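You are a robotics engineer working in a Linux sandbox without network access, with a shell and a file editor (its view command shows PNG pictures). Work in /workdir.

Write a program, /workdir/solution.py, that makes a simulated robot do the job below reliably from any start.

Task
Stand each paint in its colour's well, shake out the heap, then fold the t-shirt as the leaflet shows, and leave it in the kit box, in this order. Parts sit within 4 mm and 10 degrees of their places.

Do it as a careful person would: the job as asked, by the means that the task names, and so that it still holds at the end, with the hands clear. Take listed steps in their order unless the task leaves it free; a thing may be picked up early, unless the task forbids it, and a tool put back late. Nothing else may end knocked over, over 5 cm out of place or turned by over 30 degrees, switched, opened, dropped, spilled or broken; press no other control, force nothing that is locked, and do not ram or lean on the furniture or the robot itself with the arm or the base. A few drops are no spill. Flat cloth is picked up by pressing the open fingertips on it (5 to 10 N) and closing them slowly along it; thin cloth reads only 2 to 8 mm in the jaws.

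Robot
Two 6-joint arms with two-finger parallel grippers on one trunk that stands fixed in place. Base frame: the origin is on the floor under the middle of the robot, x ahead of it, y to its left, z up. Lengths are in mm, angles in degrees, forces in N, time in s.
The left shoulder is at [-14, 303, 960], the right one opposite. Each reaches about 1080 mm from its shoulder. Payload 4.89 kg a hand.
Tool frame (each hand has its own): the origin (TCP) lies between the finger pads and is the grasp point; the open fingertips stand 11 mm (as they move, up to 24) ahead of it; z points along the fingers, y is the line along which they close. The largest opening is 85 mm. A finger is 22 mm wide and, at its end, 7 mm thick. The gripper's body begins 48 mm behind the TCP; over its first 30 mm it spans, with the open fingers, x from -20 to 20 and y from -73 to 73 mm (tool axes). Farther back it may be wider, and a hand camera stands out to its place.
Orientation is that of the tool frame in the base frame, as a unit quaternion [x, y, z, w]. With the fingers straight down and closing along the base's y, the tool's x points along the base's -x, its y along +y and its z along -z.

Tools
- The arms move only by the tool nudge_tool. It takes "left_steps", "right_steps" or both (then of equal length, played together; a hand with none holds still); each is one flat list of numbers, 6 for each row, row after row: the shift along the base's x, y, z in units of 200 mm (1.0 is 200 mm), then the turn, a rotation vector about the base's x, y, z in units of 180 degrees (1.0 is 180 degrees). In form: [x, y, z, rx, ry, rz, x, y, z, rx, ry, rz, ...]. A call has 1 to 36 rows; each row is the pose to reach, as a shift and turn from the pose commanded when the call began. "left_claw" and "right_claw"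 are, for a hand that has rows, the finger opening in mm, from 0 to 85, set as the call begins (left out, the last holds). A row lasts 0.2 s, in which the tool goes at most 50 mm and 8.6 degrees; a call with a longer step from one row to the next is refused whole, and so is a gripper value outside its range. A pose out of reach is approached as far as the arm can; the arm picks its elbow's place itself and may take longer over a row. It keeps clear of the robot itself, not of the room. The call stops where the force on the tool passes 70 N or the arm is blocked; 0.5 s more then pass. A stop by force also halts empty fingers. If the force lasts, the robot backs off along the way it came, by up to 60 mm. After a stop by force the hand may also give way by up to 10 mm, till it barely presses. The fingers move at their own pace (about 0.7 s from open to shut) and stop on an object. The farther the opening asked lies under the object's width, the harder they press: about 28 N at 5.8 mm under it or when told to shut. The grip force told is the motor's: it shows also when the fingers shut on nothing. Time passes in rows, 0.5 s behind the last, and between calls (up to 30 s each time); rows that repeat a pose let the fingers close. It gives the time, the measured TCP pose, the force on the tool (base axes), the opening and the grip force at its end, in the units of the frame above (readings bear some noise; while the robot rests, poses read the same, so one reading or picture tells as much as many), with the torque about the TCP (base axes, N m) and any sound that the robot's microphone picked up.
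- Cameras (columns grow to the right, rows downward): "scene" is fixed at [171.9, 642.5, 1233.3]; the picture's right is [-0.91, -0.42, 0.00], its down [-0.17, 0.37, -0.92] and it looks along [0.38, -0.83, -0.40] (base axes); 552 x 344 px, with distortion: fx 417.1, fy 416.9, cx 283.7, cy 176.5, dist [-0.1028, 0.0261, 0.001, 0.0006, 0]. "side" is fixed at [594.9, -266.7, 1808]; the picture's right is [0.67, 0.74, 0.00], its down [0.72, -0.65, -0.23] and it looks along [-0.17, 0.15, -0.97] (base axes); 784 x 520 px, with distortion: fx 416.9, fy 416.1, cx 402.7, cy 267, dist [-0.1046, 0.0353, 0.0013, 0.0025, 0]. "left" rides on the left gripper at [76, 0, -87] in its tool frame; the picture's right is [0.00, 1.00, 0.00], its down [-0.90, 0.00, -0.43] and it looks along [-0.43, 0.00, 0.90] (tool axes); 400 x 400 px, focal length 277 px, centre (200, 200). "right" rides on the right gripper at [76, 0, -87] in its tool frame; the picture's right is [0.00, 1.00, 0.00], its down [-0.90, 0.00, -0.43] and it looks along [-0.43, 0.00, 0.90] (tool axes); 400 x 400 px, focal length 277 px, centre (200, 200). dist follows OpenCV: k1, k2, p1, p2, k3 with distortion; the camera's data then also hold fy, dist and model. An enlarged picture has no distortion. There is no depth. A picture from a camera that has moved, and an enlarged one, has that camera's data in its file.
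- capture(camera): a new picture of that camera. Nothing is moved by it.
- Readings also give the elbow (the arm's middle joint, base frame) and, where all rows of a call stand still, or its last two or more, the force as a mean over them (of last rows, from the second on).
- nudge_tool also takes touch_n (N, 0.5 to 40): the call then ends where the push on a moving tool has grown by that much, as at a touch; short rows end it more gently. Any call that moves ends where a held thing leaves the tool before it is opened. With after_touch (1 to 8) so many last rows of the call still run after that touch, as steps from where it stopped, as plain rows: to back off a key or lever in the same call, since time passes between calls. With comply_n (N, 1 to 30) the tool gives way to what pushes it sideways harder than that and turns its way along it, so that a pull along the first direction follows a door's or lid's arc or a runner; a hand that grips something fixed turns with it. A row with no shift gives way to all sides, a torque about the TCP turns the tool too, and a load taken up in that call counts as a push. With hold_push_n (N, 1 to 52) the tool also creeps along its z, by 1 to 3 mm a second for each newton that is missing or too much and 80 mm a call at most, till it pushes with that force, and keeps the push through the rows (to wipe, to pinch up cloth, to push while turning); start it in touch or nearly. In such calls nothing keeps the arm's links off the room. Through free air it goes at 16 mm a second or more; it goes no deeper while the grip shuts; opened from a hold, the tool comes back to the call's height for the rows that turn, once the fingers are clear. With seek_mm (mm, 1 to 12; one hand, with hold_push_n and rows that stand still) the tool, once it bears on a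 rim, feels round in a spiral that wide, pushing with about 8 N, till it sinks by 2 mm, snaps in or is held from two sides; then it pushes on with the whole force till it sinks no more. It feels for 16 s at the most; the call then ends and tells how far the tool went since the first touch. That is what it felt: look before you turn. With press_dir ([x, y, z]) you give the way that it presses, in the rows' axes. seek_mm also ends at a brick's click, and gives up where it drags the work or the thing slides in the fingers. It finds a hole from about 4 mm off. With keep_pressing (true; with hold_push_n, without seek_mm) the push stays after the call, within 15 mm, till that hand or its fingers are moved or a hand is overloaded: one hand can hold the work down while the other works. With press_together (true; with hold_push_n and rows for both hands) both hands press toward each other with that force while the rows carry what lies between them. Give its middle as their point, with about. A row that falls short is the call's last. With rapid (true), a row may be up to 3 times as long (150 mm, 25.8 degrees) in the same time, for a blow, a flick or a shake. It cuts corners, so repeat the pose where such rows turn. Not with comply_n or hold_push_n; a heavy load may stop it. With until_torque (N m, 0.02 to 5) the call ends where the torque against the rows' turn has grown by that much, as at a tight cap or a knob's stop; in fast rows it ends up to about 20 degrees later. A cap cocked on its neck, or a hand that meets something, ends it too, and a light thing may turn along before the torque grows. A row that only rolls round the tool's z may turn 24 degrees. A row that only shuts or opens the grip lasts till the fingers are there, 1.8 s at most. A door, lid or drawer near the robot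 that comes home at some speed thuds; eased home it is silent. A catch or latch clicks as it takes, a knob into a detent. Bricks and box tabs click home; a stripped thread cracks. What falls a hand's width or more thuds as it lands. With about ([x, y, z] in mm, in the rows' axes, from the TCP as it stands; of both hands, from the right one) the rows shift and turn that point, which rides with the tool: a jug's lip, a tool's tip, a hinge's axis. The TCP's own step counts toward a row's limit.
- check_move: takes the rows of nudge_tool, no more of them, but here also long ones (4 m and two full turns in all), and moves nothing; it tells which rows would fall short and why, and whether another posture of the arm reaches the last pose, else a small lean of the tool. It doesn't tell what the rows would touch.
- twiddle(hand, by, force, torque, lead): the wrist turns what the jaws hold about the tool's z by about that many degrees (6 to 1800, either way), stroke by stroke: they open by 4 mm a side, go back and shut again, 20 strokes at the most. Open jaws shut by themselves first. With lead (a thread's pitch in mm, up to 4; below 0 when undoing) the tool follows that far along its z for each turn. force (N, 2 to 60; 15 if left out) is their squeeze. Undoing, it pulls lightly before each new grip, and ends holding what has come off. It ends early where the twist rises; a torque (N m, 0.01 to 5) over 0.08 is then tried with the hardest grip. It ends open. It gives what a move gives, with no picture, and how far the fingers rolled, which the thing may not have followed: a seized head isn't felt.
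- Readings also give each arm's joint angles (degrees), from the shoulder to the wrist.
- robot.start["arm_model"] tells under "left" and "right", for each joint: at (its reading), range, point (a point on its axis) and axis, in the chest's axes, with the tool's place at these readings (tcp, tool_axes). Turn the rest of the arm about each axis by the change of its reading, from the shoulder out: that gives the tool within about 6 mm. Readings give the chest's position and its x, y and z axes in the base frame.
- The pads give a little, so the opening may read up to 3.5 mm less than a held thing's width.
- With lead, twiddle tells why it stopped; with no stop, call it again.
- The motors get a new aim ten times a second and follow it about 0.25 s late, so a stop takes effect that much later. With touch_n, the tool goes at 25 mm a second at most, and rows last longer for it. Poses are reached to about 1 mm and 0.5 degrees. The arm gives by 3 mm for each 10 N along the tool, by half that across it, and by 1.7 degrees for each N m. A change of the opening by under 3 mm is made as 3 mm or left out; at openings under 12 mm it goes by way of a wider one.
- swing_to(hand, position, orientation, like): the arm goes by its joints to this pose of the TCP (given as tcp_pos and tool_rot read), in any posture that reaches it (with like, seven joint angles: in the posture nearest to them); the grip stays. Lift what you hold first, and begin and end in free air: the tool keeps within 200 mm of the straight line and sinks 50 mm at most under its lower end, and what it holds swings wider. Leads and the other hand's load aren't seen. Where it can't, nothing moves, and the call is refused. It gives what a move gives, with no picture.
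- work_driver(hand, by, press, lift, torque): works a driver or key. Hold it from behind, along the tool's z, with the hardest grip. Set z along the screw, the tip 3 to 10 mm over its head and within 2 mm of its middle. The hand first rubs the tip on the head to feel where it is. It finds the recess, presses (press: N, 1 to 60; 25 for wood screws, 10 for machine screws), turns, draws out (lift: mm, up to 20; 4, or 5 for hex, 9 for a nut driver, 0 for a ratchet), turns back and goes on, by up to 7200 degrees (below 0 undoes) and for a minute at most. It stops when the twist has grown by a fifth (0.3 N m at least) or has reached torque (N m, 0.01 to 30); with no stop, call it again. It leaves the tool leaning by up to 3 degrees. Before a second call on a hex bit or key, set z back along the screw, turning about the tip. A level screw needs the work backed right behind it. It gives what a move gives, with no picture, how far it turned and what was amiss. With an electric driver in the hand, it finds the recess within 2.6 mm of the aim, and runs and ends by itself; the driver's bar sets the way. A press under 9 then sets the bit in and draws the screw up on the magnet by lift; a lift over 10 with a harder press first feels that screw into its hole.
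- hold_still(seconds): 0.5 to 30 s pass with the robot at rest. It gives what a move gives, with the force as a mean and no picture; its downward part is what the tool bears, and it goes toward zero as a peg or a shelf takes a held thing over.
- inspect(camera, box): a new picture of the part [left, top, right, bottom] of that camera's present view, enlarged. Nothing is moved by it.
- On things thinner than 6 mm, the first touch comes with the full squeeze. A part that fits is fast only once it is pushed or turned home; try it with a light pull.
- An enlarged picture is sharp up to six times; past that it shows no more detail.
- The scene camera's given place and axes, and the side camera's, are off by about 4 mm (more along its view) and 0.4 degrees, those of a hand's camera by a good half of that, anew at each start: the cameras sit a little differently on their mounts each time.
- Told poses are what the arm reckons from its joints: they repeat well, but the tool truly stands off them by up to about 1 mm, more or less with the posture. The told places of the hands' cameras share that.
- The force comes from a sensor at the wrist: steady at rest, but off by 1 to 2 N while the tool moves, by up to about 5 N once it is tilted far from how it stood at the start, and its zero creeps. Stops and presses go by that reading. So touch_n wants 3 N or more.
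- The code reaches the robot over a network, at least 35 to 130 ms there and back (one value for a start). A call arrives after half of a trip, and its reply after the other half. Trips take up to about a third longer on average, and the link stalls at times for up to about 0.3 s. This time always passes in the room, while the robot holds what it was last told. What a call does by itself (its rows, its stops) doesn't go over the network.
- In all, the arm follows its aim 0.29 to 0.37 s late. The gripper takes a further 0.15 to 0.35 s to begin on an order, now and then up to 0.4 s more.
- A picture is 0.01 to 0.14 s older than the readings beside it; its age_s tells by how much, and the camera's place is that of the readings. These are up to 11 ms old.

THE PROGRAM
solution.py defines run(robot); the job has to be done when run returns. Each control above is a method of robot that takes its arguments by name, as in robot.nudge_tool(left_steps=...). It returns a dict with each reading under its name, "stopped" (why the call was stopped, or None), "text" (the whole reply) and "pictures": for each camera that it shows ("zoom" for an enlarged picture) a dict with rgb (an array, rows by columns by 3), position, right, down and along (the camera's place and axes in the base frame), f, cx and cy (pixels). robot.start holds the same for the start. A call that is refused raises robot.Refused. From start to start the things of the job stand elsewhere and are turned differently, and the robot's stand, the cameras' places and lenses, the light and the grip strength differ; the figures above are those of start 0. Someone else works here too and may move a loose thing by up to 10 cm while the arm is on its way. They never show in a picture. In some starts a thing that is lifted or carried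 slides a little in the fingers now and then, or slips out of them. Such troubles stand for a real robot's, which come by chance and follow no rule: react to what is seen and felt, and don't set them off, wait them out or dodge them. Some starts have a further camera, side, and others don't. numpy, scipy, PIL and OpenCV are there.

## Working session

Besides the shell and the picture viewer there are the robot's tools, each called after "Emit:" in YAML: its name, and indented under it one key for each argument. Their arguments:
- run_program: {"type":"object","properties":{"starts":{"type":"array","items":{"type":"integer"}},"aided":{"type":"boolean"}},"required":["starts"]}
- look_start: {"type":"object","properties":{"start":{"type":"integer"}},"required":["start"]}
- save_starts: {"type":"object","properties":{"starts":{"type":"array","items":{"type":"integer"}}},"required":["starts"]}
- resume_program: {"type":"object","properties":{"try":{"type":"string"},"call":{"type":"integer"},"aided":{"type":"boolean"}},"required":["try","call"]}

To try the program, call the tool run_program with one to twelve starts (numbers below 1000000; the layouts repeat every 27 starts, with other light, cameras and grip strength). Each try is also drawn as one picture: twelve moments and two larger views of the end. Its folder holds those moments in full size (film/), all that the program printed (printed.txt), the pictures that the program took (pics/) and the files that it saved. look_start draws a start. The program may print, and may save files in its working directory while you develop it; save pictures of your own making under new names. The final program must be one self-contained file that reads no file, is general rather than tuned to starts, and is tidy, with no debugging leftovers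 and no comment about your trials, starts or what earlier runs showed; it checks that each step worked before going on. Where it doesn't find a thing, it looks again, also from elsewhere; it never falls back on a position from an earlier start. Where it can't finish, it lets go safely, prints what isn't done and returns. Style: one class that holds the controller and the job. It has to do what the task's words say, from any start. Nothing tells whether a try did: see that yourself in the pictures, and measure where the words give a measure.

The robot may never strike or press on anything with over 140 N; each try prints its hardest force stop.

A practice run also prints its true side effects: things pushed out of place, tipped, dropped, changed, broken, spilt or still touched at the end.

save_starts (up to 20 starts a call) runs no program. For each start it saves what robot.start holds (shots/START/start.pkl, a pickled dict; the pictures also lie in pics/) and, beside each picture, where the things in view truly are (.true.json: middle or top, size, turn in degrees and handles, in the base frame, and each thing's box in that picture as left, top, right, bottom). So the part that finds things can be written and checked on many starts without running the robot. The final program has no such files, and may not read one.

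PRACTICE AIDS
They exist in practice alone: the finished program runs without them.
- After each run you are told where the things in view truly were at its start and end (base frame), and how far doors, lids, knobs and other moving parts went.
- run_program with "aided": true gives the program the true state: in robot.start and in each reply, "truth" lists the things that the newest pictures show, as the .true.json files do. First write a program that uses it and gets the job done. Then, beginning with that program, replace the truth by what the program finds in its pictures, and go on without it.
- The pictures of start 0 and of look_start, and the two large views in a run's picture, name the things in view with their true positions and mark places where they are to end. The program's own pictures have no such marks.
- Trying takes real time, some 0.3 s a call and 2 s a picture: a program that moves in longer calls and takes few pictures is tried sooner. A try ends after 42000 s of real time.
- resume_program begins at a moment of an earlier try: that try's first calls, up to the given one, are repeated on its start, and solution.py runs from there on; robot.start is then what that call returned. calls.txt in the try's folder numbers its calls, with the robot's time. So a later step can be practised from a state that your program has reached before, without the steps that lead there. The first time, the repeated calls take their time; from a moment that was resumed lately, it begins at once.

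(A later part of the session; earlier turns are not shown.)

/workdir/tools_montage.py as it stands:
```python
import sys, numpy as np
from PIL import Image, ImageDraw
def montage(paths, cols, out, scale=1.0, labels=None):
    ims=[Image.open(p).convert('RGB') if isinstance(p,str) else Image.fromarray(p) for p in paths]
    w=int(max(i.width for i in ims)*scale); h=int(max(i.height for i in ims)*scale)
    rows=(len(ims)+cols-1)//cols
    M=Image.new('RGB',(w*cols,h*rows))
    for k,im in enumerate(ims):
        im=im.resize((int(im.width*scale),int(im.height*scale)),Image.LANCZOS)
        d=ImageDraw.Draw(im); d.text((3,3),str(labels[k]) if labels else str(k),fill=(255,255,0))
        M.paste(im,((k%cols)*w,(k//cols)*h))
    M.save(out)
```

Emit:
run_program:
  starts: [27,34,38,47,29,35,41,44,30,50,46,37]
  aided: true

```text
start 27: the program ran to its end; ended at 109 s after 72 calls; force stops 0; side effects: none; picture: runs/008_start27/film.png
truly, at the start (base frame, mm): kit box middle [421.0, -195.0, 757.0], turned 64.0 degrees; red fabric paint middle [460.0, -141.0, 766.0], turned 64.0 degrees; orange fabric paint middle [468.0, -291.0, 766.0], turned 64.0 degrees; green fabric paint middle [430.0, -199.0, 766.0], turned 64.0 degrees; blue fabric paint middle [530.0, -172.0, 766.0], turned 64.0 degrees; purple fabric paint middle [399.0, -255.0, 766.0], turned 64.0 degrees; black fabric paint middle [503.0, -232.0, 766.0], turned 64.0 degrees; kit box inside top [443.0, -206.0, 745.0], turned 64.0 degrees; yellow t-shirt middle [874.0, -281.0, 772.0], its own corners (two of the hem, then the upper outer ends) [[794.0, -280.0, 741.0], [867.0, -277.0, 741.0], [917.0, -382.0, 741.0], [823.0, -200.0, 741.0]], the middle of its top edge [956.0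, -308.0, 745.0], 20% lying open; stamping kit leaflet middle [788.0, 123.0, 873.0], turned -87.0 degrees
truly, at the end (base frame, mm): kit box middle [421.0, -194.0, 757.0], turned 64.0 degrees; red fabric paint middle [461.0, -140.0, 766.0], turned 64.0 degrees; orange fabric paint middle [468.0, -290.0, 766.0], turned 64.0 degrees; green fabric paint middle [430.0, -199.0, 766.0], turned 64.0 degrees; blue fabric paint middle [530.0, -171.0, 766.0], turned 64.0 degrees; purple fabric paint middle [321.0, -78.0, 766.0], turned 65.0 degrees; black fabric paint middle [503.0, -232.0, 766.0], turned 64.0 degrees; kit box inside top [444.0, -205.0, 745.0], turned 64.0 degrees; yellow t-shirt middle [874.0, -281.0, 772.0], its own corners (two of the hem, then the upper outer ends) [[794.0, -280.0, 741.0], [867.0, -277.0, 741.0], [917.0, -382.0, 741.0], [823.0, -200.0, 741.0]], the middle of its top edge [956.0, -308.0, 745.0], 20% lying open
EXC

start 34: the program ran to its end; ended at 201 s after 121 calls; force stops 0; side effects: none; picture: runs/008_start34/film.png
truly, at the start (base frame, mm): kit box middle [353.0, 42.0, 757.0], turned -13.0 degrees; red fabric paint middle [415.0, 15.0, 766.0], turned -13.0 degrees; orange fabric paint middle [270.0, -24.0, 766.0], turned -13.0 degrees; green fabric paint middle [351.0, 32.0, 766.0], turned -13.0 degrees; blue fabric paint middle [399.0, -59.0, 766.0], turned -13.0 degrees; purple fabric paint middle [290.0, 51.0, 766.0], turned -13.0 degrees; black fabric paint middle [334.0, -46.0, 766.0], turned -13.0 degrees; kit box inside top [347.0, 18.0, 745.0], turned -13.0 degrees; yellow t-shirt middle [855.0, -136.0, 772.0], its own corners (two of the hem, then the upper outer ends) [[777.0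, -147.0, 741.0], [848.0, -133.0, 741.0], [912.0, -231.0, 741.0], [795.0, -64.0, 741.0]], the middle of its top edge [941.0, -153.0, 745.0], 21% lying open; stamping kit leaflet middle [754.0, 343.0, 873.0], turned -105.0 degrees
truly, at the end (base frame, mm): kit box middle [354.0, 39.0, 757.0], turned -14.0 degrees; red fabric paint middle [289.0, 201.0, 766.0], turned -16.0 degrees; orange fabric paint middle [329.0, 192.0, 766.0], turned -14.0 degrees; green fabric paint middle [369.0, 182.0, 766.0], turned -10.0 degrees; blue fabric paint middle [408.0, 172.0, 766.0], turned -14.0 degrees; purple fabric paint middle [448.0, 162.0, 766.0], turned -13.0 degrees; black fabric paint middle [487.0, 152.0, 766.0], turned -26.0 degrees; kit box inside top [348.0, 15.0, 745.0], turned -14.0 degrees; yellow t-shirt middle [855.0, -136.0, 772.0], its own corners (two of the hem, then the upper outer ends) [[777.0, -147.0, 741.0], [848.0, -133.0, 741.0], [912.0, -231.0, 741.0], [795.0, -64.0, 741.0]], the middle of its top edge [941.0, -153.0, 745.0], 21% lying open

start 38: the program ran to its end; ended at 78 s after 58 calls; force stops 0; side effects: none; picture: runs/008_start38/film.png
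truly, at the start (base frame, mm): kit box middle [414.0, 91.0, 757.0], turned 87.0 degrees; red fabric paint middle [430.0, 156.0, 766.0], turned 87.0 degrees; orange fabric paint middle [495.0, 20.0, 766.0], turned 87.0 degrees; green fabric paint middle [424.0, 90.0, 766.0], turned 87.0 degrees; blue fabric paint middle [506.0, 154.0, 766.0], turned 87.0 degrees; purple fabric paint middle [417.0, 26.0, 766.0], turned 87.0 degrees; black fabric paint middle [504.0, 88.0, 766.0], turned 87.0 degrees; kit box inside top [439.0, 89.0, 745.0], turned 87.0 degrees; yellow t-shirt middle [849.0, -15.0, 772.0], its own corners (two of the hem, then the upper outer ends) [[770.0, -18.0, 741.0], [842.0, -11.0, 741.0], [897.0, -114.0, 741.0], [795.0, 63.0, 741.0]], the middle of its top edge [933.0, -39.0, 745.0], 20% lying open; stamping kit leaflet middle [784.0, 289.0, 873.0], turned -76.0 degrees
truly, at the end (base frame, mm): kit box middle [414.0, 91.0, 757.0], turned 87.0 degrees; red fabric paint middle [430.0, 156.0, 766.0], turned 87.0 degrees; orange fabric paint middle [495.0, 20.0, 766.0], turned 87.0 degrees; green fabric paint middle [424.0, 90.0, 766.0], turned 87.0 degrees; blue fabric paint middle [506.0, 154.0, 766.0], turned 87.0 degrees; purple fabric paint middle [417.0, 26.0, 766.0], turned 87.0 degrees; black fabric paint middle [504.0, 88.0, 766.0], turned 87.0 degrees; kit box inside top [439.0, 89.0, 745.0], turned 87.0 degrees; yellow t-shirt middle [849.0, -15.0, 772.0], its own corners (two of the hem, then the upper outer ends) [[770.0, -18.0, 741.0], [842.0, -11.0, 741.0], [897.0, -114.0, 741.0], [795.0, 63.0, 741.0]], the middle of its top edge [933.0, -39.0, 745.0], 20% lying open; stamping kit leaflet middle [784.0, 289.0, 873.0], turned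 -76.0 degrees
EXC

start 47: the program ran to its end; ended at 103 s after 71 calls; force stops 0; side effects: none; picture: runs/008_start47/film.png
truly, at the start (base frame, mm): kit box middle [499.0, -127.0, 757.0], turned -78.0 degrees; red fabric paint middle [502.0, -194.0, 766.0], turned -78.0 degrees; orange fabric paint middle [403.0, -80.0, 766.0], turned -78.0 degrees; green fabric paint middle [489.0, -129.0, 766.0], turned -78.0 degrees; blue fabric paint middle [428.0, -212.0, 766.0], turned -78.0 degrees; purple fabric paint middle [479.0, -66.0, 766.0], turned -78.0 degrees; black fabric paint middle [412.0, -148.0, 766.0], turned -78.0 degrees; kit box inside top [475.0, -132.0, 745.0], turned -78.0 degrees; yellow t-shirt middle [901.0, -181.0, 772.0], its own corners (two of the hem, then the upper outer ends) [[823.0, -195.0, 741.0], [894.0, -178.0, 741.0], [962.0, -273.0, 741.0], [837.0, -112.0, 741.0]], the middle of its top edge [987.0, -193.0, 745.0], 21% lying open; stamping kit leaflet middle [838.0, 217.0, 873.0], turned -97.0 degrees
truly, at the end (base frame, mm): kit box middle [499.0, -127.0, 757.0], turned -78.0 degrees; red fabric paint middle [501.0, -194.0, 766.0], turned -78.0 degrees; orange fabric paint middle [403.0, -80.0, 766.0], turned -78.0 degrees; green fabric paint middle [489.0, -129.0, 766.0], turned -78.0 degrees; blue fabric paint middle [427.0, -212.0, 766.0], turned -78.0 degrees; purple fabric paint middle [649.0, -156.0, 766.0], turned -78.0 degrees; black fabric paint middle [411.0, -148.0, 766.0], turned -78.0 degrees; kit box inside top [474.0, -132.0, 745.0], turned -78.0 degrees; yellow t-shirt middle [901.0, -181.0, 772.0], its own corners (two of the hem, then the upper outer ends) [[823.0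, -195.0, 741.0], [894.0, -178.0, 741.0], [962.0, -273.0, 741.0], [837.0, -112.0, 741.0]], the middle of its top edge [987.0, -193.0, 745.0], 21% lying open; stamping kit leaflet middle [838.0, 217.0, 873.0], turned -97.0 degrees
EXC

start 29: the program ran to its end; ended at 81 s after 58 calls; force stops 0; side effects: none; picture: runs/008_start29/film.png
truly, at the start (base frame, mm): kit box middle [521.0, 36.0, 757.0], turned 68.0 degrees; red fabric paint middle [556.0, 93.0, 766.0], turned 68.0 degrees; orange fabric paint middle [575.0, -56.0, 766.0], turned 68.0 degrees; green fabric paint middle [530.0, 32.0, 766.0], turned 68.0 degrees; blue fabric paint middle [628.0, 67.0, 766.0], turned 68.0 degrees; purple fabric paint middle [503.0, -26.0, 766.0], turned 68.0 degrees; black fabric paint middle [605.0, 5.0, 766.0], turned 68.0 degrees; kit box inside top [544.0, 27.0, 745.0], turned 68.0 degrees; yellow t-shirt middle [873.0, 46.0, 772.0], its own corners (two of the hem, then the upper outer ends) [[799.0, 18.0, 741.0], [866.0, 47.0, 741.0], [949.0, -34.0, 741.0], [798.0, 103.0, 741.0]], the middle of its top edge [960.0, 49.0, 745.0], 20% lying open; stamping kit leaflet middle [855.0, 342.0, 873.0], turned -91.0 degrees
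truly, at the end (base frame, mm): kit box middle [521.0, 36.0, 757.0], turned 68.0 degrees; red fabric paint middle [556.0, 93.0, 766.0], turned 68.0 degrees; orange fabric paint middle [575.0, -56.0, 766.0], turned 68.0 degrees; green fabric paint middle [530.0, 32.0, 766.0], turned 68.0 degrees; blue fabric paint middle [628.0, 67.0, 766.0], turned 68.0 degrees; purple fabric paint middle [503.0, -26.0, 766.0], turned 68.0 degrees; black fabric paint middle [605.0, 5.0, 766.0], turned 68.0 degrees; kit box inside top [544.0, 27.0, 745.0], turned 68.0 degrees; yellow t-shirt middle [873.0, 46.0, 772.0], its own corners (two of the hem, then the upper outer ends) [[799.0, 18.0, 741.0], [866.0, 47.0, 741.0], [949.0, -34.0, 741.0], [798.0, 103.0, 741.0]], the middle of its top edge [960.0, 49.0, 745.0], 20% lying open
EXC

start 35: the program ran to its end; ended at 184 s after 124 calls; force stops 0; side effects: none; picture: runs/008_start35/film.png
truly, at the start (base frame, mm): kit box middle [429.0, 59.0, 757.0], turned -90.0 degrees; red fabric paint middle [418.0, -7.0, 766.0], turned -90.0 degrees; orange fabric paint middle [345.0, 124.0, 766.0], turned -90.0 degrees; green fabric paint middle [419.0, 59.0, 766.0], turned -90.0 degrees; blue fabric paint middle [342.0, -10.0, 766.0], turned -90.0 degrees; purple fabric paint middle [423.0, 123.0, 766.0], turned -90.0 degrees; black fabric paint middle [339.0, 56.0, 766.0], turned -90.0 degrees; kit box inside top [404.0, 59.0, 745.0], turned -90.0 degrees; yellow t-shirt middle [862.0, 17.0, 772.0], its own corners (two of the hem, then the upper outer ends) [[787.0, -9.0, 741.0], [855.0, 18.0, 741.0], [936.0, -65.0, 741.0], [789.0, 76.0, 741.0]], the middle of its top edge [949.0, 17.0, 745.0],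 21% lying open; stamping kit leaflet middle [826.0, 462.0, 873.0], turned -94.0 degrees
truly, at the end (base frame, mm): kit box middle [422.0, 520.0, 757.0], turned -90.0 degrees; red fabric paint middle [565.0, 622.0, 766.0], turned -102.0 degrees; orange fabric paint middle [564.0, 581.0, 766.0], turned -101.0 degrees; green fabric paint middle [564.0, 540.0, 766.0], turned -105.0 degrees; blue fabric paint middle [563.0, 498.0, 766.0], turned -101.0 degrees; purple fabric paint middle [563.0, 457.0, 766.0], turned -94.0 degrees; black fabric paint middle [563.0, 416.0, 766.0], turned -98.0 degrees; kit box inside top [397.0, 520.0, 745.0], turned -90.0 degrees; yellow t-shirt middle [862.0, 17.0, 772.0], its own corners (two of the hem, then the upper outer ends) [[787.0, -9.0, 741.0], [855.0, 18.0, 741.0], [936.0, -65.0, 741.0], [789.0, 76.0, 741.0]], the middle of its top edge [949.0, 17.0, 745.0], 21% lying open
EXC

start 41: the program ran to its end; ended at 175 s after 109 calls; force stops 0; side effects: none; picture: runs/008_start41/film.png
truly, at the start (base frame, mm): kit box middle [543.0, 123.0, 757.0], turned 156.0 degrees; red fabric paint middle [488.0, 161.0, 766.0], turned 156.0 degrees; orange fabric paint middle [638.0, 172.0, 766.0], turned 156.0 degrees; green fabric paint middle [547.0, 132.0, 766.0], turned 156.0 degrees; blue fabric paint middle [517.0, 231.0, 766.0], turned 156.0 degrees; purple fabric paint middle [604.0, 102.0, 766.0], turned 156.0 degrees; black fabric paint middle [578.0, 206.0, 766.0], turned 156.0 degrees; kit box inside top [553.0, 146.0, 745.0], turned 156.0 degrees; yellow t-shirt middle [891.0, -125.0, 772.0], its own corners (two of the hem, then the upper outer ends) [[813.0, -137.0, 741.0], [884.0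, -122.0, 741.0], [950.0, -219.0, 741.0], [829.0, -54.0, 741.0]], the middle of its top edge [977.0, -140.0, 745.0], 20% lying open; stamping kit leaflet middle [858.0, 215.0, 873.0], turned -86.0 degrees
truly, at the end (base frame, mm): kit box middle [544.0, 125.0, 757.0], turned 155.0 degrees; red fabric paint middle [578.0, -46.0, 766.0], turned 159.0 degrees; orange fabric paint middle [540.0, -29.0, 766.0], turned 157.0 degrees; green fabric paint middle [503.0, -11.0, 766.0], turned 152.0 degrees; blue fabric paint middle [466.0, 6.0, 766.0], turned 151.0 degrees; purple fabric paint middle [429.0, 23.0, 766.0], turned 159.0 degrees; black fabric paint middle [392.0, 40.0, 766.0], turned -179.0 degrees; kit box inside top [554.0, 148.0, 745.0], turned 155.0 degrees; yellow t-shirt middle [891.0, -125.0, 772.0], its own corners (two of the hem, then the upper outer ends) [[813.0, -137.0, 741.0], [884.0, -122.0, 741.0], [950.0, -219.0, 741.0], [829.0, -54.0, 741.0]], the middle of its top edge [977.0, -140.0, 745.0], 20% lying open; stamping kit leaflet middle [858.0, 215.0, 873.0], turned -86.0 degrees

start 44: the program ran to its end; ended at 294 s after 198 calls; force stops 0; side effects: none; picture: runs/008_start44/film.png
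truly, at the start (base frame, mm): kit box middle [543.0, 24.0, 757.0], turned 147.0 degrees; red fabric paint middle [494.0, 70.0, 766.0], turned 147.0 degrees; orange fabric paint middle [644.0, 59.0, 766.0], turned 147.0 degrees; green fabric paint middle [548.0, 32.0, 766.0], turned 147.0 degrees; blue fabric paint middle [533.0, 135.0, 766.0], turned 147.0 degrees; purple fabric paint middle [600.0, -6.0, 766.0], turned 147.0 degrees; black fabric paint middle [590.0, 101.0, 766.0], turned 147.0 degrees; kit box inside top [557.0, 45.0, 745.0], turned 147.0 degrees; yellow t-shirt middle [917.0, -102.0, 772.0], its own corners (two of the hem, then the upper outer ends) [[839.0, -114.0, 741.0], [910.0, -99.0, 741.0], [975.0, -196.0, 741.0], [856.0, -31.0, 741.0]], the middle of its top edge [1003.0, -118.0, 745.0], 21% lying open; stamping kit leaflet middle [855.0, 250.0, 873.0], turned -90.0 degrees
truly, at the end (base frame, mm): kit box middle [410.0, 520.0, 757.0], turned 96.0 degrees; red fabric paint middle [280.0, 404.0, 766.0], turned 105.0 degrees; orange fabric paint middle [276.0, 444.0, 766.0], turned 108.0 degrees; green fabric paint middle [272.0, 485.0, 766.0], turned 107.0 degrees; blue fabric paint middle [267.0, 526.0, 766.0], turned 111.0 degrees; purple fabric paint middle [263.0, 567.0, 766.0], turned 118.0 degrees; black fabric paint middle [259.0, 608.0, 766.0], turned 102.0 degrees; kit box inside top [435.0, 523.0, 745.0], turned 96.0 degrees; yellow t-shirt middle [917.0, -102.0, 772.0], its own corners (two of the hem, then the upper outer ends) [[839.0, -114.0, 741.0], [910.0, -99.0, 741.0], [975.0, -196.0, 741.0], [856.0, -31.0, 741.0]], the middle of its top edge [1003.0, -118.0, 745.0], 21% lying open; stamping kit leaflet middle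 [855.0, 250.0, 873.0], turned -90.0 degrees
EXC

start 30: the program ran to its end; ended at 195 s after 111 calls; force stops 0; side effects: none; picture: runs/008_start30/film.png
truly, at the start (base frame, mm): kit box middle [600.0, -18.0, 757.0], turned 1.0 degrees; red fabric paint middle [666.0, -29.0, 766.0], turned 1.0 degrees; orange fabric paint middle [535.0, -103.0, 766.0], turned 1.0 degrees; green fabric paint middle [600.0, -28.0, 766.0], turned 1.0 degrees; blue fabric paint middle [669.0, -105.0, 766.0], turned 1.0 degrees; purple fabric paint middle [536.0, -25.0, 766.0], turned 1.0 degrees; black fabric paint middle [603.0, -108.0, 766.0], turned 1.0 degrees; kit box inside top [600.0, -43.0, 745.0], turned 1.0 degrees; yellow t-shirt middle [955.0, -121.0, 772.0], its own corners (two of the hem, then the upper outer ends) [[876.0, -111.0, 741.0], [949.0, -117.0, 741.0], [984.0, -228.0, 741.0], [915.0, -35.0, 741.0]], the middle of its top edge [1033.0, -160.0, 745.0], 20% lying open; stamping kit leaflet middle [880.0, 286.0, 873.0], turned -84.0 degrees
truly, at the end (base frame, mm): kit box middle [599.0, -22.0, 757.0], turned 0.0 degrees; red fabric paint middle [497.0, 119.0, 766.0], turned -4.0 degrees; orange fabric paint middle [538.0, 118.0, 766.0], turned 0.0 degrees; green fabric paint middle [579.0, 118.0, 766.0], turned -3.0 degrees; blue fabric paint middle [620.0, 118.0, 766.0], turned -5.0 degrees; purple fabric paint middle [661.0, 118.0, 766.0], turned -2.0 degrees; black fabric paint middle [702.0, 118.0, 766.0], turned 1.0 degrees; kit box inside top [599.0, -47.0, 745.0], turned 0.0 degrees; yellow t-shirt middle [955.0, -121.0, 772.0], its own corners (two of the hem, then the upper outer ends) [[876.0, -111.0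, 741.0], [949.0, -117.0, 741.0], [984.0, -228.0, 741.0], [915.0, -35.0, 741.0]], the middle of its top edge [1033.0, -160.0, 745.0], 20% lying open; stamping kit leaflet middle [880.0, 286.0, 873.0], turned -84.0 degrees

start 50: the program ran to its end; ended at 209 s after 130 calls; force stops 0; side effects: none; picture: runs/008_start50/film.png
truly, at the start (base frame, mm): kit box middle [550.0, 143.0, 757.0], turned -132.0 degrees; red fabric paint middle [497.0, 102.0, 766.0], turned -132.0 degrees; orange fabric paint middle [531.0, 248.0, 766.0], turned -132.0 degrees; green fabric paint middle [543.0, 150.0, 766.0], turned -132.0 degrees; blue fabric paint middle [439.0, 151.0, 766.0], turned -132.0 degrees; purple fabric paint middle [588.0, 195.0, 766.0], turned -132.0 degrees; black fabric paint middle [482.0, 201.0, 766.0], turned -132.0 degrees; kit box inside top [531.0, 160.0, 745.0], turned -132.0 degrees; yellow t-shirt middle [948.0, 6.0, 772.0], its own corners (two of the hem, then the upper outer ends) [[869.0, 9.0, 741.0], [942.0, 10.0, 741.0], [987.0, -97.0, 741.0], [901.0, 87.0, 745.0]], the middle of its top edge [1029.0, -25.0, 745.0], 21% lying open; stamping kit leaflet middle [904.0, 293.0, 873.0], turned -87.0 degrees
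truly, at the end (base frame, mm): kit box middle [552.0, 146.0, 757.0], turned -132.0 degrees; red fabric paint middle [726.0, 127.0, 766.0], turned -119.0 degrees; orange fabric paint middle [698.0, 97.0, 766.0], turned -135.0 degrees; green fabric paint middle [670.0, 66.0, 766.0], turned -126.0 degrees; blue fabric paint middle [643.0, 36.0, 766.0], turned -143.0 degrees; purple fabric paint middle [615.0, 5.0, 766.0], turned -135.0 degrees; black fabric paint middle [588.0, -25.0, 766.0], turned -135.0 degrees; kit box inside top [533.0, 163.0, 745.0], turned -132.0 degrees; yellow t-shirt middle [948.0, 6.0, 772.0], its own corners (two of the hem, then the upper outer ends) [[869.0, 9.0, 741.0], [942.0, 10.0, 741.0], [987.0, -97.0, 741.0], [901.0, 87.0, 745.0]], the middle of its top edge [1029.0, -25.0, 745.0], 21% lying open; stamping kit leaflet middle [904.0, 293.0, 873.0], turned -87.0 degrees

start 46: the program ran to its end; ended at 203 s after 122 calls; force stops 0; side effects: none; picture: runs/008_start46/film.png
truly, at the start (base frame, mm): kit box middle [468.0, 44.0, 757.0], turned -99.0 degrees; red fabric paint middle [446.0, -19.0, 766.0], turned -99.0 degrees; orange fabric paint middle [396.0, 123.0, 766.0], turned -99.0 degrees; green fabric paint middle [458.0, 46.0, 766.0], turned -99.0 degrees; blue fabric paint middle [370.0, -9.0, 766.0], turned -99.0 degrees; purple fabric paint middle [473.0, 108.0, 766.0], turned -99.0 degrees; black fabric paint middle [379.0, 57.0, 766.0], turned -99.0 degrees; kit box inside top [444.0, 48.0, 745.0], turned -99.0 degrees; yellow t-shirt middle [877.0, -187.0, 772.0], its own corners (two of the hem, then the upper outer ends) [[799.0, -168.0, 741.0], [871.0, -182.0, 741.0], [895.0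, -296.0, 741.0], [846.0, -97.0, 741.0]], the middle of its top edge [950.0, -233.0, 745.0], 20% lying open; stamping kit leaflet middle [840.0, 228.0, 873.0], turned -70.0 degrees
truly, at the end (base frame, mm): kit box middle [461.0, 44.0, 757.0], turned -99.0 degrees; red fabric paint middle [615.0, 123.0, 766.0], turned -108.0 degrees; orange fabric paint middle [609.0, 82.0, 766.0], turned -96.0 degrees; green fabric paint middle [603.0, 42.0, 766.0], turned -100.0 degrees; blue fabric paint middle [597.0, 2.0, 766.0], turned -97.0 degrees; purple fabric paint middle [591.0, -39.0, 766.0], turned -97.0 degrees; black fabric paint middle [585.0, -80.0, 766.0], turned -102.0 degrees; kit box inside top [436.0, 48.0, 745.0], turned -99.0 degrees; yellow t-shirt middle [877.0, -187.0, 772.0], its own corners (two of the hem, then the upper outer ends) [[799.0, -168.0, 741.0], [871.0, -182.0, 741.0], [895.0, -296.0, 741.0], [846.0, -97.0, 741.0]], the middle of its top edge [950.0, -233.0, 745.0], 20% lying open

start 37: the program ran to its end; ended at 227 s after 137 calls; force stops 1, the hardest at 78 N; side effects: none; picture: runs/008_start37/film.png
truly, at the start (base frame, mm): kit box middle [384.0, 23.0, 757.0], turned -162.0 degrees; red fabric paint middle [317.0, 15.0, 766.0], turned -162.0 degrees; orange fabric paint middle [421.0, 123.0, 766.0], turned -162.0 degrees; green fabric paint middle [381.0, 33.0, 766.0], turned -162.0 degrees; blue fabric paint middle [292.0, 87.0, 766.0], turned -162.0 degrees; purple fabric paint middle [443.0, 48.0, 766.0], turned -162.0 degrees; black fabric paint middle [354.0, 108.0, 766.0], turned -162.0 degrees; kit box inside top [376.0, 47.0, 745.0], turned -162.0 degrees; yellow t-shirt middle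 [839.0, -71.0, 772.0], its own corners (two of the hem, then the upper outer ends) [[762.0, -89.0, 741.0], [832.0, -69.0, 741.0], [904.0, -161.0, 741.0], [773.0, -4.0, 741.0]], the middle of its top edge [926.0, -80.0, 745.0], 21% lying open; stamping kit leaflet middle [764.0, 310.0, 873.0], turned -105.0 degrees
truly, at the end (base frame, mm): kit box middle [381.0, 30.0, 757.0], turned -164.0 degrees; red fabric paint middle [518.0, -68.0, 766.0], turned -157.0 degrees; orange fabric paint middle [478.0, -80.0, 766.0], turned -164.0 degrees; green fabric paint middle [438.0, -91.0, 766.0], turned -173.0 degrees; blue fabric paint middle [399.0, -103.0, 766.0], turned -176.0 degrees; purple fabric paint middle [360.0, -114.0, 766.0], turned -169.0 degrees; black fabric paint middle [321.0, -125.0, 766.0], turned -172.0 degrees; kit box inside top [374.0, 54.0, 745.0], turned -164.0 degrees; yellow t-shirt middle [839.0, -71.0, 772.0], its own corners (two of the hem, then the upper outer ends) [[762.0, -89.0, 741.0], [832.0, -69.0, 741.0], [904.0, -161.0, 741.0], [773.0, -4.0, 741.0]], the middle of its top edge [926.0, -80.0, 745.0], 21% lying open
```

```bash
cd /workdir; for s in 27 38 47 29; do echo == $s; grep -v "^ *File\|^    \|Traceback" runs/008_start$s/log.txt | sed 's/ F\[[^]]*\]//g; s/ real [0-9]*//; s/ L\[.*//' | cut -c1-150 | head -14; done; for s in 34 35 41 44 30 50 46 37; do echo == $s; grep -h "MISS\|SEEK\|bias\|wall\|slid\|PARKED\|HOME\|Miss\|SHORT\|PAINTS" runs/008_start$s/log.txt | sed 's/ F\[[^]]*\]//g; s/ R\[.*//' | cut -c1-170 | head -24; done
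```

```text
== 27
[2.5s] survey [ 422.2 -194.7   64.7]
[8.7s] box [ 419.  -194.6   64.5] loose {'red': [63.0, -14.0], 'orange': [-70.0, -88.0], 'green': [-2.0, -12.0], 'blue': [65.0, -90.0], 'purple': [-67
[15.9s] bias [-1.66  1.54]
[25.1s] gripped purple [ 397.6 -254.9] [398.0, -255.0, 767.0]
[29.9s] above [322.2 -76.6] [ 3.222e+02 -7.640e+01  8.188e+02 -1.150e+02  2.000e-01 -0.000e+00]
  stopped: stopped in row 1 (left hand): the force on the tool changed by as much as was asked; the commanded pose now li
[31.1s] down [ 3.221e+02 -7.680e+01  8.149e+02 -1.152e+02  1.000e-01 -1.000e-01]
  stopped: stopped in row 2 (left hand): it sank and bears again, or is held from two sides; the commanded pose is now th
[39.9s] SEEK [ 3.201e+02 -7.920e+01  7.999e+02 -1.152e+02 -6.000e-01 -1.000e-01] t: 39.9
left_tcp_pos: [320.1, -79.2, 799.9]
left_tool_rot: [0.844, 0.536, -0.005, -0.002]
left_force: [0.3, 0.2, 1.1]
left_mean force: [-0.64, 0.18, 5.66]
left_wrist_torque: [-0.07, 0.06, -0.01]
== 38
[2.1s] survey [413.4  93.5  87.1]
[6.6s] box [413.7  90.8  87. ] loose {'red': [63.0, -14.0], 'orange': [-70.0, -85.0], 'green': [-2.0, -11.0], 'blue': [64.0, -88.0], 'purple': [-67.0,
[13.7s] bias [-2.82 -0.2 ]
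[15.3s] MISS the purple paint or its well is not where it was
[19.6s] box [413.4  90.5  87.1] loose {'red': [63.0, -14.0], 'orange': [-70.0, -85.0], 'green': [-2.0, -11.0], 'blue': [64.0, -88.0], 'purple': [-67.0
[22.0s] MISS the purple paint or its well is not where it was
[26.2s] box [413.7  90.9  87.1] loose {'red': [62.0, -13.0], 'orange': [-70.0, -85.0], 'green': [-2.0, -11.0], 'blue': [64.0, -88.0], 'purple': [-67.0
[28.6s] MISS the purple paint or its well is not where it was
[32.8s] box [413.7  90.8  87.1] loose {'red': [62.0, -13.0], 'orange': [-70.0, -85.0], 'green': [-2.0, -11.0], 'blue': [64.0, -88.0], 'purple': [-67.0
[35.1s] MISS the purple paint or its well is not where it was
[39.3s] box [413.9  90.3  87.2] loose {'red': [63.0, -14.0], 'orange': [-70.0, -85.0], 'green': [-2.0, -11.0], 'blue': [64.0, -87.0], 'purple': [-67.0
[41.8s] MISS the purple paint or its well is not where it was
[46.0s] box [413.8  90.9  87.1] loose {'red': [62.0, -13.0], 'orange': [-70.0, -86.0], 'green': [-2.0, -11.0], 'blue': [64.0, -88.0], 'purple': [-67.0
[48.4s] MISS the purple paint or its well is not where it was
== 47
[2.6s] survey [ 497.7 -129.6  -77.6]
[7.3s] box [ 498.1 -127.4  -77.6] loose {'red': [62.0, -13.0], 'orange': [-68.0, -85.0], 'green': [-1.0, -11.0], 'blue': [64.0, -87.0], 'purple': [-65
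[14.9s] bias [-0.25 -0.35]
[23.9s] gripped purple [478.  -66.5] [478.0, -66.0, 767.0]
[28.8s] above [ 648.3 -157.3] [ 6.486e+02 -1.568e+02  8.190e+02  1.028e+02  1.000e-01  2.000e-01]
  stopped: stopped in row 1 (right hand): the force on the tool changed by as much as was asked; the commanded pose now l
[30.7s] down [ 6.486e+02 -1.572e+02  7.995e+02  1.023e+02 -2.000e-01 -0.000e+00]
[35.0s] box [ 497.8 -127.   -77.6] loose {'red': [62.0, -13.0], 'orange': [-68.0, -85.0], 'green': [-1.0, -11.0], 'blue': [64.0, -86.0], 'black': [-0.
[37.9s] MISS the green paint or its well is not where it was
[42.2s] box [ 497.9 -127.6  -77.6] loose {'red': [62.0, -14.0], 'orange': [-68.0, -85.0], 'green': [-1.0, -11.0], 'blue': [64.0, -87.0], 'black': [0.0
[45.1s] MISS the green paint or its well is not where it was
[49.4s] box [ 497.6 -127.5  -77.6] loose {'red': [62.0, -13.0], 'orange': [-68.0, -85.0], 'green': [-1.0, -11.0], 'blue': [64.0, -87.0], 'black': [-0.
[51.6s] MISS the green paint or its well is not where it was
[55.9s] box [ 498.  -127.4  -77.7] loose {'red': [62.0, -13.0], 'orange': [-68.0, -85.0], 'green': [-1.0, -11.0], 'blue': [64.0, -87.0], 'black': [1.0
== 29
[2.3s] survey [524.2  31.8  68.7]
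[7.6s] box [521.3  34.1  68.5] loose {'red': [62.0, -13.0], 'orange': [-69.0, -86.0], 'green': [-2.0, -11.0], 'blue': [64.0, -87.0], 'purple': [-66.0,
[15.1s] bias [0.21 0.68]
[16.8s] MISS the purple paint or its well is not where it was
[21.0s] box [521.2  34.1  68.5] loose {'red': [62.0, -13.0], 'orange': [-69.0, -85.0], 'green': [-2.0, -11.0], 'blue': [64.0, -88.0], 'purple': [-66.0
[23.9s] MISS the purple paint or its well is not where it was
[28.2s] box [521.3  34.2  68.4] loose {'red': [62.0, -13.0], 'orange': [-69.0, -86.0], 'green': [-2.0, -11.0], 'blue': [64.0, -87.0], 'purple': [-66.0
[31.1s] MISS the purple paint or its well is not where it was
[35.3s] box [521.3  33.9  68.5] loose {'red': [62.0, -12.0], 'orange': [-69.0, -86.0], 'green': [-2.0, -11.0], 'blue': [64.0, -87.0], 'purple': [-66.0
[37.5s] MISS the purple paint or its well is not where it was
[41.8s] box [521.3  34.   68.5] loose {'red': [62.0, -12.0], 'orange': [-69.0, -86.0], 'green': [-2.0, -11.0], 'blue': [64.0, -87.0], 'purple': [-66.0
[44.7s] MISS the purple paint or its well is not where it was
[48.7s] box [521.3  34.3  68.5] loose {'red': [62.0, -13.0], 'orange': [-69.0, -86.0], 'green': [-2.0, -11.0], 'blue': [64.0, -88.0], 'purple': [-66.0
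[51.0s] MISS the purple paint or its well is not where it was
== 34
[13.1s real 34] bias [-1.16 -0.67] L[251, 860, 1120, 67, 0, 0] o85.3
[46.3s real 159] SEEK [ 4.484e+02  1.657e+02  7.987e+02 -1.430e+01 -0.000e+00 -2.000e-01] t: 46.3
[118.2s real 333] MISS the blue paint slipped out of the fingers L[251, 859, 1120, 67, 0, 0] o85.3
[159.9s real 441] PAINTS DONE L[252, 859, 1120, 67, 0, 0] o85.3
[173.5s real 476] wall [   0. -166.] L[314, -120, 776, -14, 0, 0] o4.1
[178.9s real 505] slid to [376. 520.  90.] L[543, 520, 776, 91, 0, 0] o5.1
[183.9s real 519] PARKED [376.2 510.2  92.4] L[400, 577, 1049, 90, 0, -12] o85.3
[191.6s real 540] wall [   0. -167.] L[542, 517, 776, 93, 0, 0] o4.1
[197.2s real 568] slid to [353.  40. -14.] L[313, -122, 776, -14, 0, 0] o4.1
[201.3s real 579] HOME [355.8  38.3 -14.4] [352.8  39.6 -13.8] L[402, 2, 1049, -14, -12, 3] o84.7
== 35
[14.0s real 40] bias [-0.4   1.81] L[393, 57, 891, -114, 0, 0] o44.4
[15.6s real 45] MISS the purple paint or its well is not where it was L[573, -75, 863, -90, 0, 0] o44.4
[22.1s real 62] MISS the purple paint or its well is not where it was L[572, -74, 863, -89, 0, 0] o44.0
[28.8s real 77] MISS the purple paint or its well is not where it was L[573, -75, 863, -89, 0, 0] o44.4
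[153.5s real 389] PAINTS DONE L[406, 4, 1049, -90, 0, 12] o85.3
[163.1s real 408] wall [125.   0.] L[433, -64, 776, 0, 0, 0] o4.1
[168.3s real 429] slid to [424. 520. -90.] L[424, 394, 775, 0, 0, 0] o4.1
    self.slide_box(vec(lane, 520, 90 if self.home[0] % 2 < 1 else -90), lane)
  File "solution.py", line 538, in slide_box
    raise Miss("the kit box is not to be seen")
<run_path>.Miss: the kit box is not to be seen
== 41
[13.3s real 34] bias [1.76 1.15] L[585, 30, 891, -105, 0, 0] o44.5
[133.6s real 343] PAINTS DONE L[605, 123, 1049, -24, -11, 5] o85.2
[143.3s real 365] wall [-126.    0.] L[659, 72, 776, 66, 0, 0] o4.0
[148.7s real 387] slid to [424. 520.  90.] L[424, 394, 776, 0, 0, 0] o4.0
[154.6s real 400] PARKED [420.3 520.2  90.8] L[449, 576, 1049, 90, 0, -12] o85.2
[163.4s real 420] wall [-126.    0.] L[422, 394, 776, 1, 0, 0] o4.0
[168.8s real 442] slid to [544. 123. 156.] L[659, 73, 776, 66, 0, 0] o4.0
[174.7s real 459] HOME [545.3 125.1 155.7] [544.5 123.4 155.8] L[605, 123, 1049, -24, -11, 5] o85.2
== 44
[13.2s real 36] bias [0.36 1.66] L[574, -74, 892, -113, 0, 0] o43.9
[36.3s real 113] SEEK [ 4.165e+02 -6.460e+01  7.987e+02 -3.200e+01 -0.000e+00  4.000e-01] t: 36.3
[59.1s real 177] SEEK [ 4.874e+02 -1.071e+02  7.993e+02 -3.260e+01 -0.000e+00 -1.000e-01] t: 59.1
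[106.0s real 296] MISS the blue paint or its well is not where it was L[516, -124, 863, -32, 0, 0] o43.9
[113.0s real 310] MISS the blue paint or its well is not where it was L[517, -124, 864, -32, 0, 0] o43.9
[119.8s real 324] MISS the blue paint or its well is not where it was L[517, -124, 864, -32, 0, 0] o43.9
[162.9s real 420] PAINTS DONE L[605, 15, 1050, -32, -11, 6] o85.2
[172.5s real 441] wall [-125.    0.] L[650, -43, 776, 58, 0, 0] o4.0
[177.4s real 461] slid to [420. 520.  90.] L[420, 394, 775, 1, 0, 0] o9.6
[194.9s real 500] wall [-126.    0.] L[414, 393, 776, 11, 0, 0] o4.0
[196.7s real 507] slid to [420. 520.  90.] L[419, 395, 776, 0, 0, 0] o7.5
[213.9s real 555] wall [-126.    0.] L[419, 395, 776, 9, 0, 0] o4.0
[215.2s real 561] slid to [420. 520.  90.] L[419, 395, 776, 1, 0, 0] o7.5
[232.7s real 609] wall [-126.   -0.] L[419, 395, 776, 10, 0, -1] o4.0
[234.5s real 618] slid to [420. 520.  90.] L[420, 394, 776, 0, 0, 0] o6.8
[252.4s real 666] wall [-126.   -0.] L[420, 394, 776, 8, 0, 0] o4.0
[254.4s real 676] slid to [420. 520.  90.] L[419, 395, 776, 0, 0, 0] o6.8
[272.0s real 720] wall [-125.   -0.] L[420, 395, 776, 7, 0, 0] o4.0
[273.1s real 724] slid to [420. 520.  90.] L[420, 394, 776, 0, 0, 0] o6.8
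[290.8s real 760] wall [-125.   -0.] L[419, 395, 776, 7, 0, 0] o4.0
[291.9s real 764] slid to [420. 520.  90.] L[420, 394, 776, 1, 0, 0] o6.0
    self.slide_box(vec(lane, 520, 90 if self.home[0] % 2 < 1 else -90), lane)
  File "solution.py", line 568, in slide_box
    raise Miss("the kit box does not slide")
== 30
[13.1s real 33] bias [-2.83  2.5 ] L[497, -87, 891, -118, 0, 0] o44.1
[47.2s real 150] SEEK [ 6.620e+02  1.261e+02  8.000e+02  9.000e-01  2.000e-01 -2.000e-01] t: 47.2
[70.4s real 213] SEEK [ 5.814e+02  1.265e+02  7.992e+02 -3.000e-01  2.000e-01 -3.000e-01] t: 70.4
[154.4s real 414] PAINTS DONE L[656, -36, 1048, 0, -12, 0] o85.0
[163.9s real 435] wall [125.  -0.] L[725, -12, 776, 90, 0, 0] o3.9
[169.2s real 462] slid to [476. 520. -90.] L[476, 395, 775, 0, 0, 0] o3.9
[174.2s real 477] PARKED [483.5 520.9 -90.4] L[451, 577, 1049, 90, 0, -12] o85.0
[182.9s real 500] wall [126.   0.] L[483, 396, 776, 0, 0, 0] o3.9
[189.1s real 532] slid to [600. -11.  -0.] L[726, -11, 776, 90, 0, 0] o3.9
[194.9s real 548] HOME [ 5.995e+02 -1.720e+01 -5.000e-01] [ 5.997e+02 -1.070e+01 -5.000e-01] L[656, -36, 1049, 0, -12, 0] o84.6
== 50
[12.4s real 34] bias [2.   0.26] L[579, 123, 891, -98, 0, 0] o44.4
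[103.0s real 275] MISS the blue paint slipped out of the fingers L[612, 60, 825, 48, 0, 0] o23.5
[145.5s real 379] PAINTS DONE L[569, 204, 1048, 48, -8, -9] o85.2
[155.4s real 401] wall [-126.   -0.] L[634, 238, 776, 138, 0, 0] o4.1
[164.4s real 440] slid to [ 480.  520. -270.] L[480, 395, 776, 1, 0, 0] o5.3
[170.2s real 454] PARKED [471.9 523.8  90.7] L[505, 576, 1049, 90, 0, -12] o85.2
[178.5s real 474] wall [-126.    0.] L[474, 398, 776, 1, 0, 0] o4.1
[186.7s real 509] slid to [551. 146. 228.] L[634, 239, 776, 138, 0, 0] o7.9
[200.7s real 549] wall [125.   0.] L[435, 91, 776, -52, 0, 0] o4.1
[202.6s real 559] slid to [ 551.  146. -132.] L[467, 52, 776, -42, 0, 0] o4.1
[208.4s real 576] HOME [ 552.7  148.5 -132. ] [ 550.9  145.8 -131.8] L[570, 204, 1049, 48, -8, -9] o84.7
== 46
[14.0s real 36] bias [1.38 2.86] L[446, 38, 891, -112, 0, 0] o44.5
[15.5s real 39] MISS the purple paint or its well is not where it was L[587, -115, 862, -100, 0, 0] o44.5
[101.7s real 267] SEEK [ 6.178e+02  8.190e+01  7.988e+02 -9.900e+01 -3.000e-01  0.000e+00] t: 101.7
[133.9s real 366] SEEK [ 6.071e+02 -2.700e+00  7.982e+02 -9.900e+01 -8.000e-01  1.000e-01] t: 133.9
[158.3s real 427] PAINTS DONE L[439, -10, 1049, -100, 2, 12] o85.2
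[167.3s real 446] wall [126.   0.] L[452, -83, 776, -10, 0, 0] o4.0
[172.4s real 470] slid to [424. 520. -90.] L[424, 394, 776, 0, 0, 0] o4.0
[178.3s real 486] PARKED [434.3 520.7 -90.5] L[398, 576, 1048, 90, 0, -12] o85.2
[192.7s real 526] wall [126.   0.] L[433, 395, 777, -1, 0, 0] o4.0
[197.1s real 550] slid to [ 473.   41. -100.] L[452, -84, 776, -9, 0, 0] o4.0
[202.8s real 566] HOME [463.3  43.1 -99.2] [473.1  40.7 -99.7] L[439, -11, 1048, -100, 2, 12] o85.2
== 37
[13.2s real 37] bias [ 0.  -0.8] L[406, -17, 891, -119, 0, 0] o44.6
[135.5s real 356] PAINTS DONE L[429, 64, 1049, 18, -11, -4] o85.1
[146.0s real 378] wall [ -60. -167.] L[390, 200, 776, 17, 0, 0] o4.0
[151.5s real 397] slid to [ 372.  520. -270.] L[539, 459, 776, -88, 0, 0] o21.1
[174.5s real 456] wall [   0. -166.] L[515, 516, 776, 125, 0, 0] o4.0
[178.0s real 471] slid to [372. 520.  90.] L[539, 520, 775, 91, 0, 0] o10.9
[182.4s real 483] PARKED [372.5 520.   89.4] L[397, 576, 1049, 90, 0, -12] o85.1
[192.2s real 505] wall [ -60. -166.] L[538, 458, 776, -91, 0, 0] o4.0
[195.9s real 524] slid to [383.  23. 198.] L[527, 361, 784, -33, 2, 0] o18.8
[214.8s real 585] wall [-126.    0.] L[409, 232, 776, 24, 0, 0] o4.0
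[220.5s real 616] slid to [383.  23. 198.] L[504, 60, 776, 107, 0, 0] o4.3
[227.0s real 634] HOME [ 381.6   27.8 -163.5] [ 383.    22.5 -162.4] L[429, 63, 1049, 18, -11, -4] o85.1
```

```bash
cd /workdir && python - <<'E'
from tools_montage import montage
import glob
g=lambda s: sorted(glob.glob(f'runs/008_start{s}/pics/*_[lr]*.png'))
P=[g(38)[7],g(29)[7],g(47)[-1],g(27)[7],g(27)[-1],g(35)[-1],g(35)[-2],g(35)[-6],g(44)[-1],g(44)[-9]]+g(37)[-10:]
montage(P,5,'view/m.png',0.8,[p.split('start')[1].replace('/pics','') for p in P])
E
grep -n "stopped\|slid\|wall" runs/008_start37/log.txt | tail -14 | cut -c1-220; grep "slid" runs/008_start44/log.txt | cut -c1-120 | head -3; grep -h "^\[.*down\|^\[.*above" runs/008_start{34,50}/log.txt | cut -c1-110 | head -0
```

```text
18:  stopped: stopped in row 1 (left hand): the force on the tool changed by as much as was asked; the commanded pose now li
31:[146.0s real 378] wall [ -60. -167.] L[390, 200, 776, 17, 0, 0] o4.0 F[-0.2, 0.1, 0.1] R[580, -480, 1120, -7, 0, 0] o85.1 F[-0.3, 0.4, -0.7]
32:[151.5s real 397] slid to [ 372.  520. -270.] L[539, 459, 776, -88, 0, 0] o21.1 F[1.3, -3.7, 1.8] R[580, -480, 1120, -7, 0, 0] o85.1 F[-0.3, 0.1, -0.6]
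33:[174.5s real 456] wall [   0. -166.] L[515, 516, 776, 125, 0, 0] o4.0 F[-0.1, 0.1, 2.7] R[580, -480, 1120, -7, 0, 0] o85.1 F[-0.4, -0.2, -0.5]
34:[178.0s real 471] slid to [372. 520.  90.] L[539, 520, 775, 91, 0, 0] o10.9 F[0.5, -2.3, 0.1] R[580, -480, 1120, -7, 0, 0] o85.1 F[-0.5, 0.1, -0.3]
36:[192.2s real 505] wall [ -60. -166.] L[538, 458, 776, -91, 0, 0] o4.0 F[-0.4, 0.1, 0.2] R[580, -480, 1120, -7, 0, 0] o85.1 F[-0.6, 0.6, -0.4]
37:  stopped: stopped in row 16 (left hand): the force on the tool passed its limit at 78 N (the readings are from after the
38:[195.9s real 524] slid to [383.  23. 198.] L[527, 361, 784, -33, 2, 0] o18.8 F[2.4, 1.5, -0.8] R[580, -480, 1120, -7, 0, 0] o85.1 F[-0.3, -0.1, -0.4]
39:[214.8s real 585] wall [-126.    0.] L[409, 232, 776, 24, 0, 0] o4.0 F[0.3, -0.3, 0.1] R[580, -480, 1120, -7, 0, 0] o85.1 F[0.1, 0.1, -0.2]
40:[220.5s real 616] slid to [383.  23. 198.] L[504, 60, 776, 107, 0, 0] o4.3 F[-0.8, 1.2, -0.2] R[580, -480, 1120, -7, 0, 0] o85.1 F[-0.3, -0.2, -1.0]
[177.4s real 461] slid to [420. 520.  90.] L[420, 394, 775, 1, 0, 0] o9.6 F[-2.3, -1.5, 0.3] R[580, -480, 1120, -7, 0, 0
[196.7s real 507] slid to [420. 520.  90.] L[419, 395, 776, 0, 0, 0] o7.5 F[-2.1, 0.6, -0.1] R[580, -480, 1120, -7, 0, 0
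[215.2s real 561] slid to [420. 520.  90.] L[419, 395, 776, 1, 0, 0] o7.5 F[-3.7, -0.3, 4.1] R[580, -480, 1120, -7, 0, 0
```

View /workdir/view/m.png

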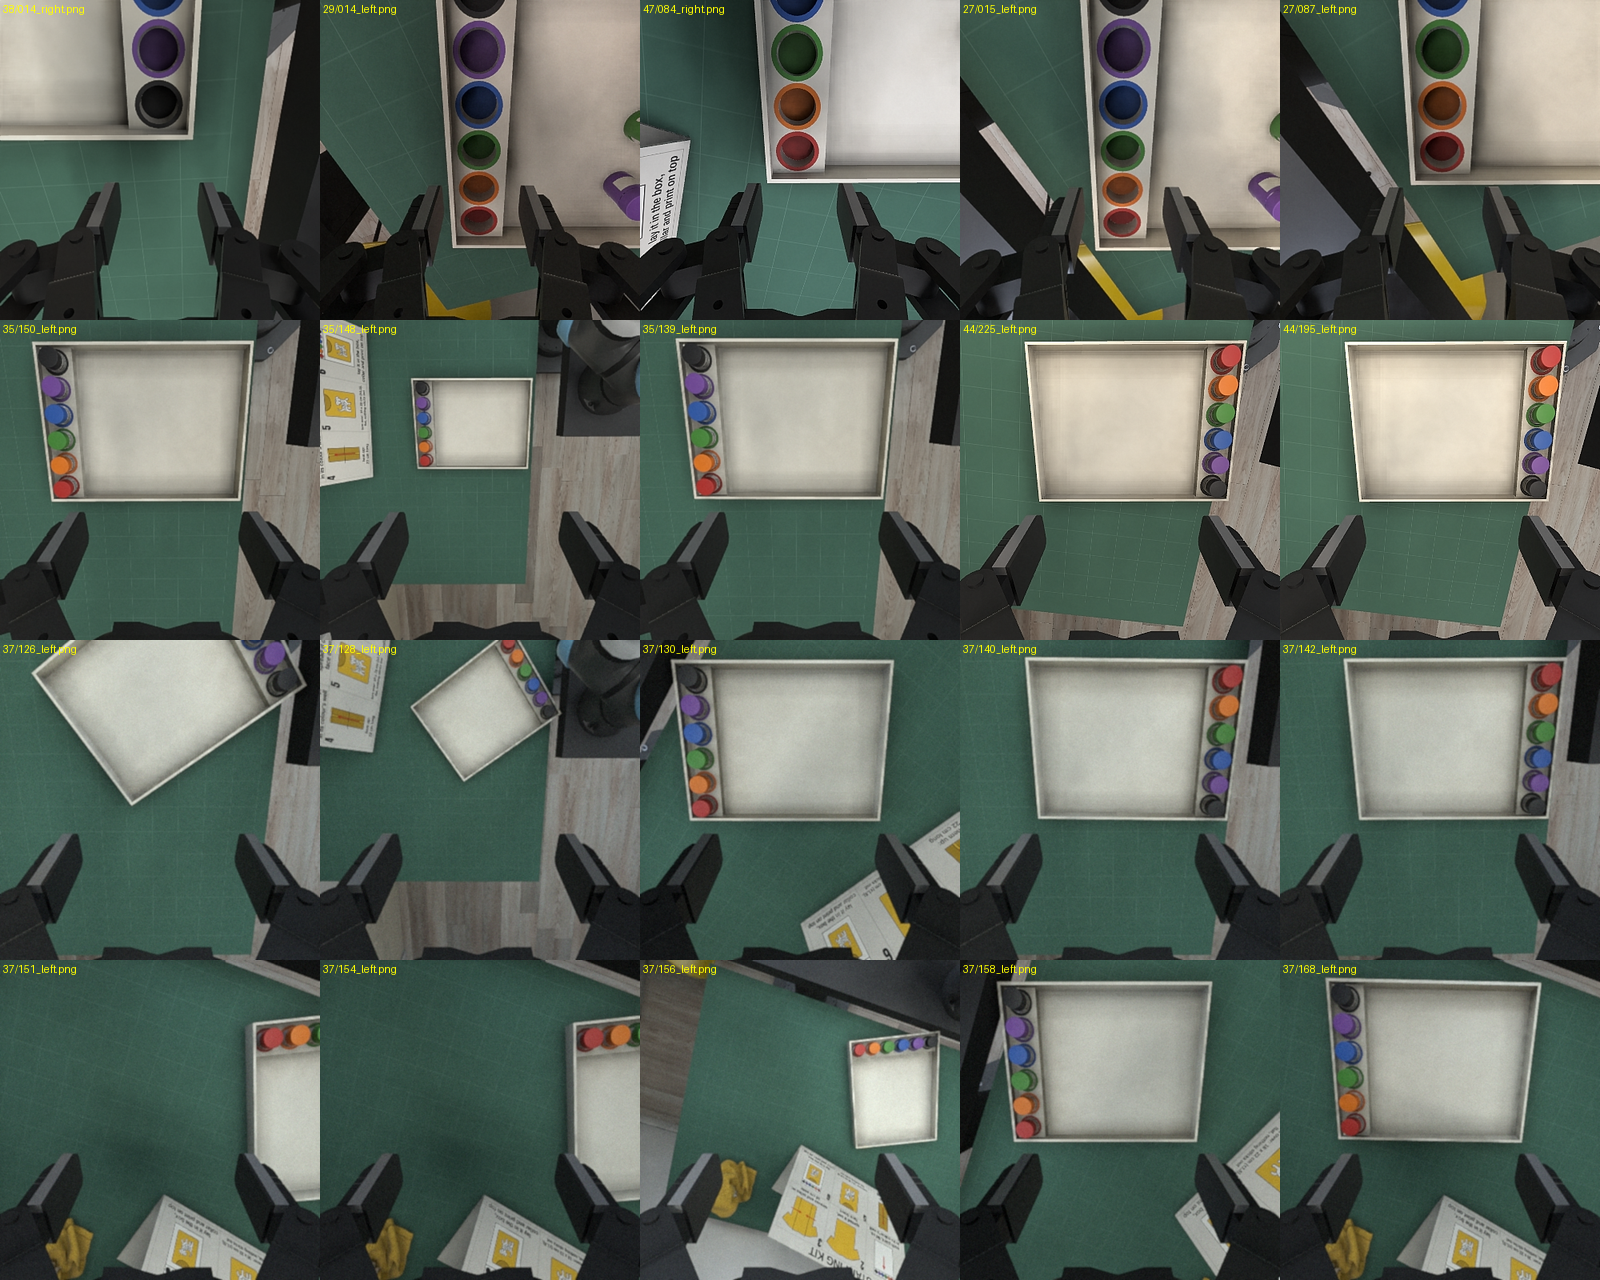

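```bash
cd /workdir && ls runs/007_start14/pics | grep png | tr '\n' ' '; python - <<'E'
from tools_montage import montage
import glob
P=[]
for s in (14,8):
    P+=sorted(glob.glob(f'runs/007_start{s}/pics/*_zoom.png'))[:6]
for s in (6,23,3,1):
    P+=sorted(glob.glob(f'runs/007_start{s}/pics/*_zoom.png'))[:2]
from PIL import Image
print(Image.open(P[0]).size)
montage(P,5,'view/m.png',380/Image.open(P[0]).size[0],[p.split('start')[1].replace('/pics','') for p in P])
E
```

```text
000_left.png 000_right.png 000_scene.png 000_side.png 002_left.png 003_right.png 018_left.png 020_left.png 021_scene.png 023_left.png 025_left.png 032_scene.png 038_left.png 040_zoom.png 052_scene.png 057_left.png 058_zoom.png 066_side.png 080_side.png 082_left.png 083_zoom.png 090_side.png 104_side.png 106_left.png 107_zoom.png 114_scene.png 115_side.png 118_side.png 120_left.png 121_zoom.png 127_scene.png 129_scene.png 130_side.png 134_left.png 135_scene.png (400, 400)
```

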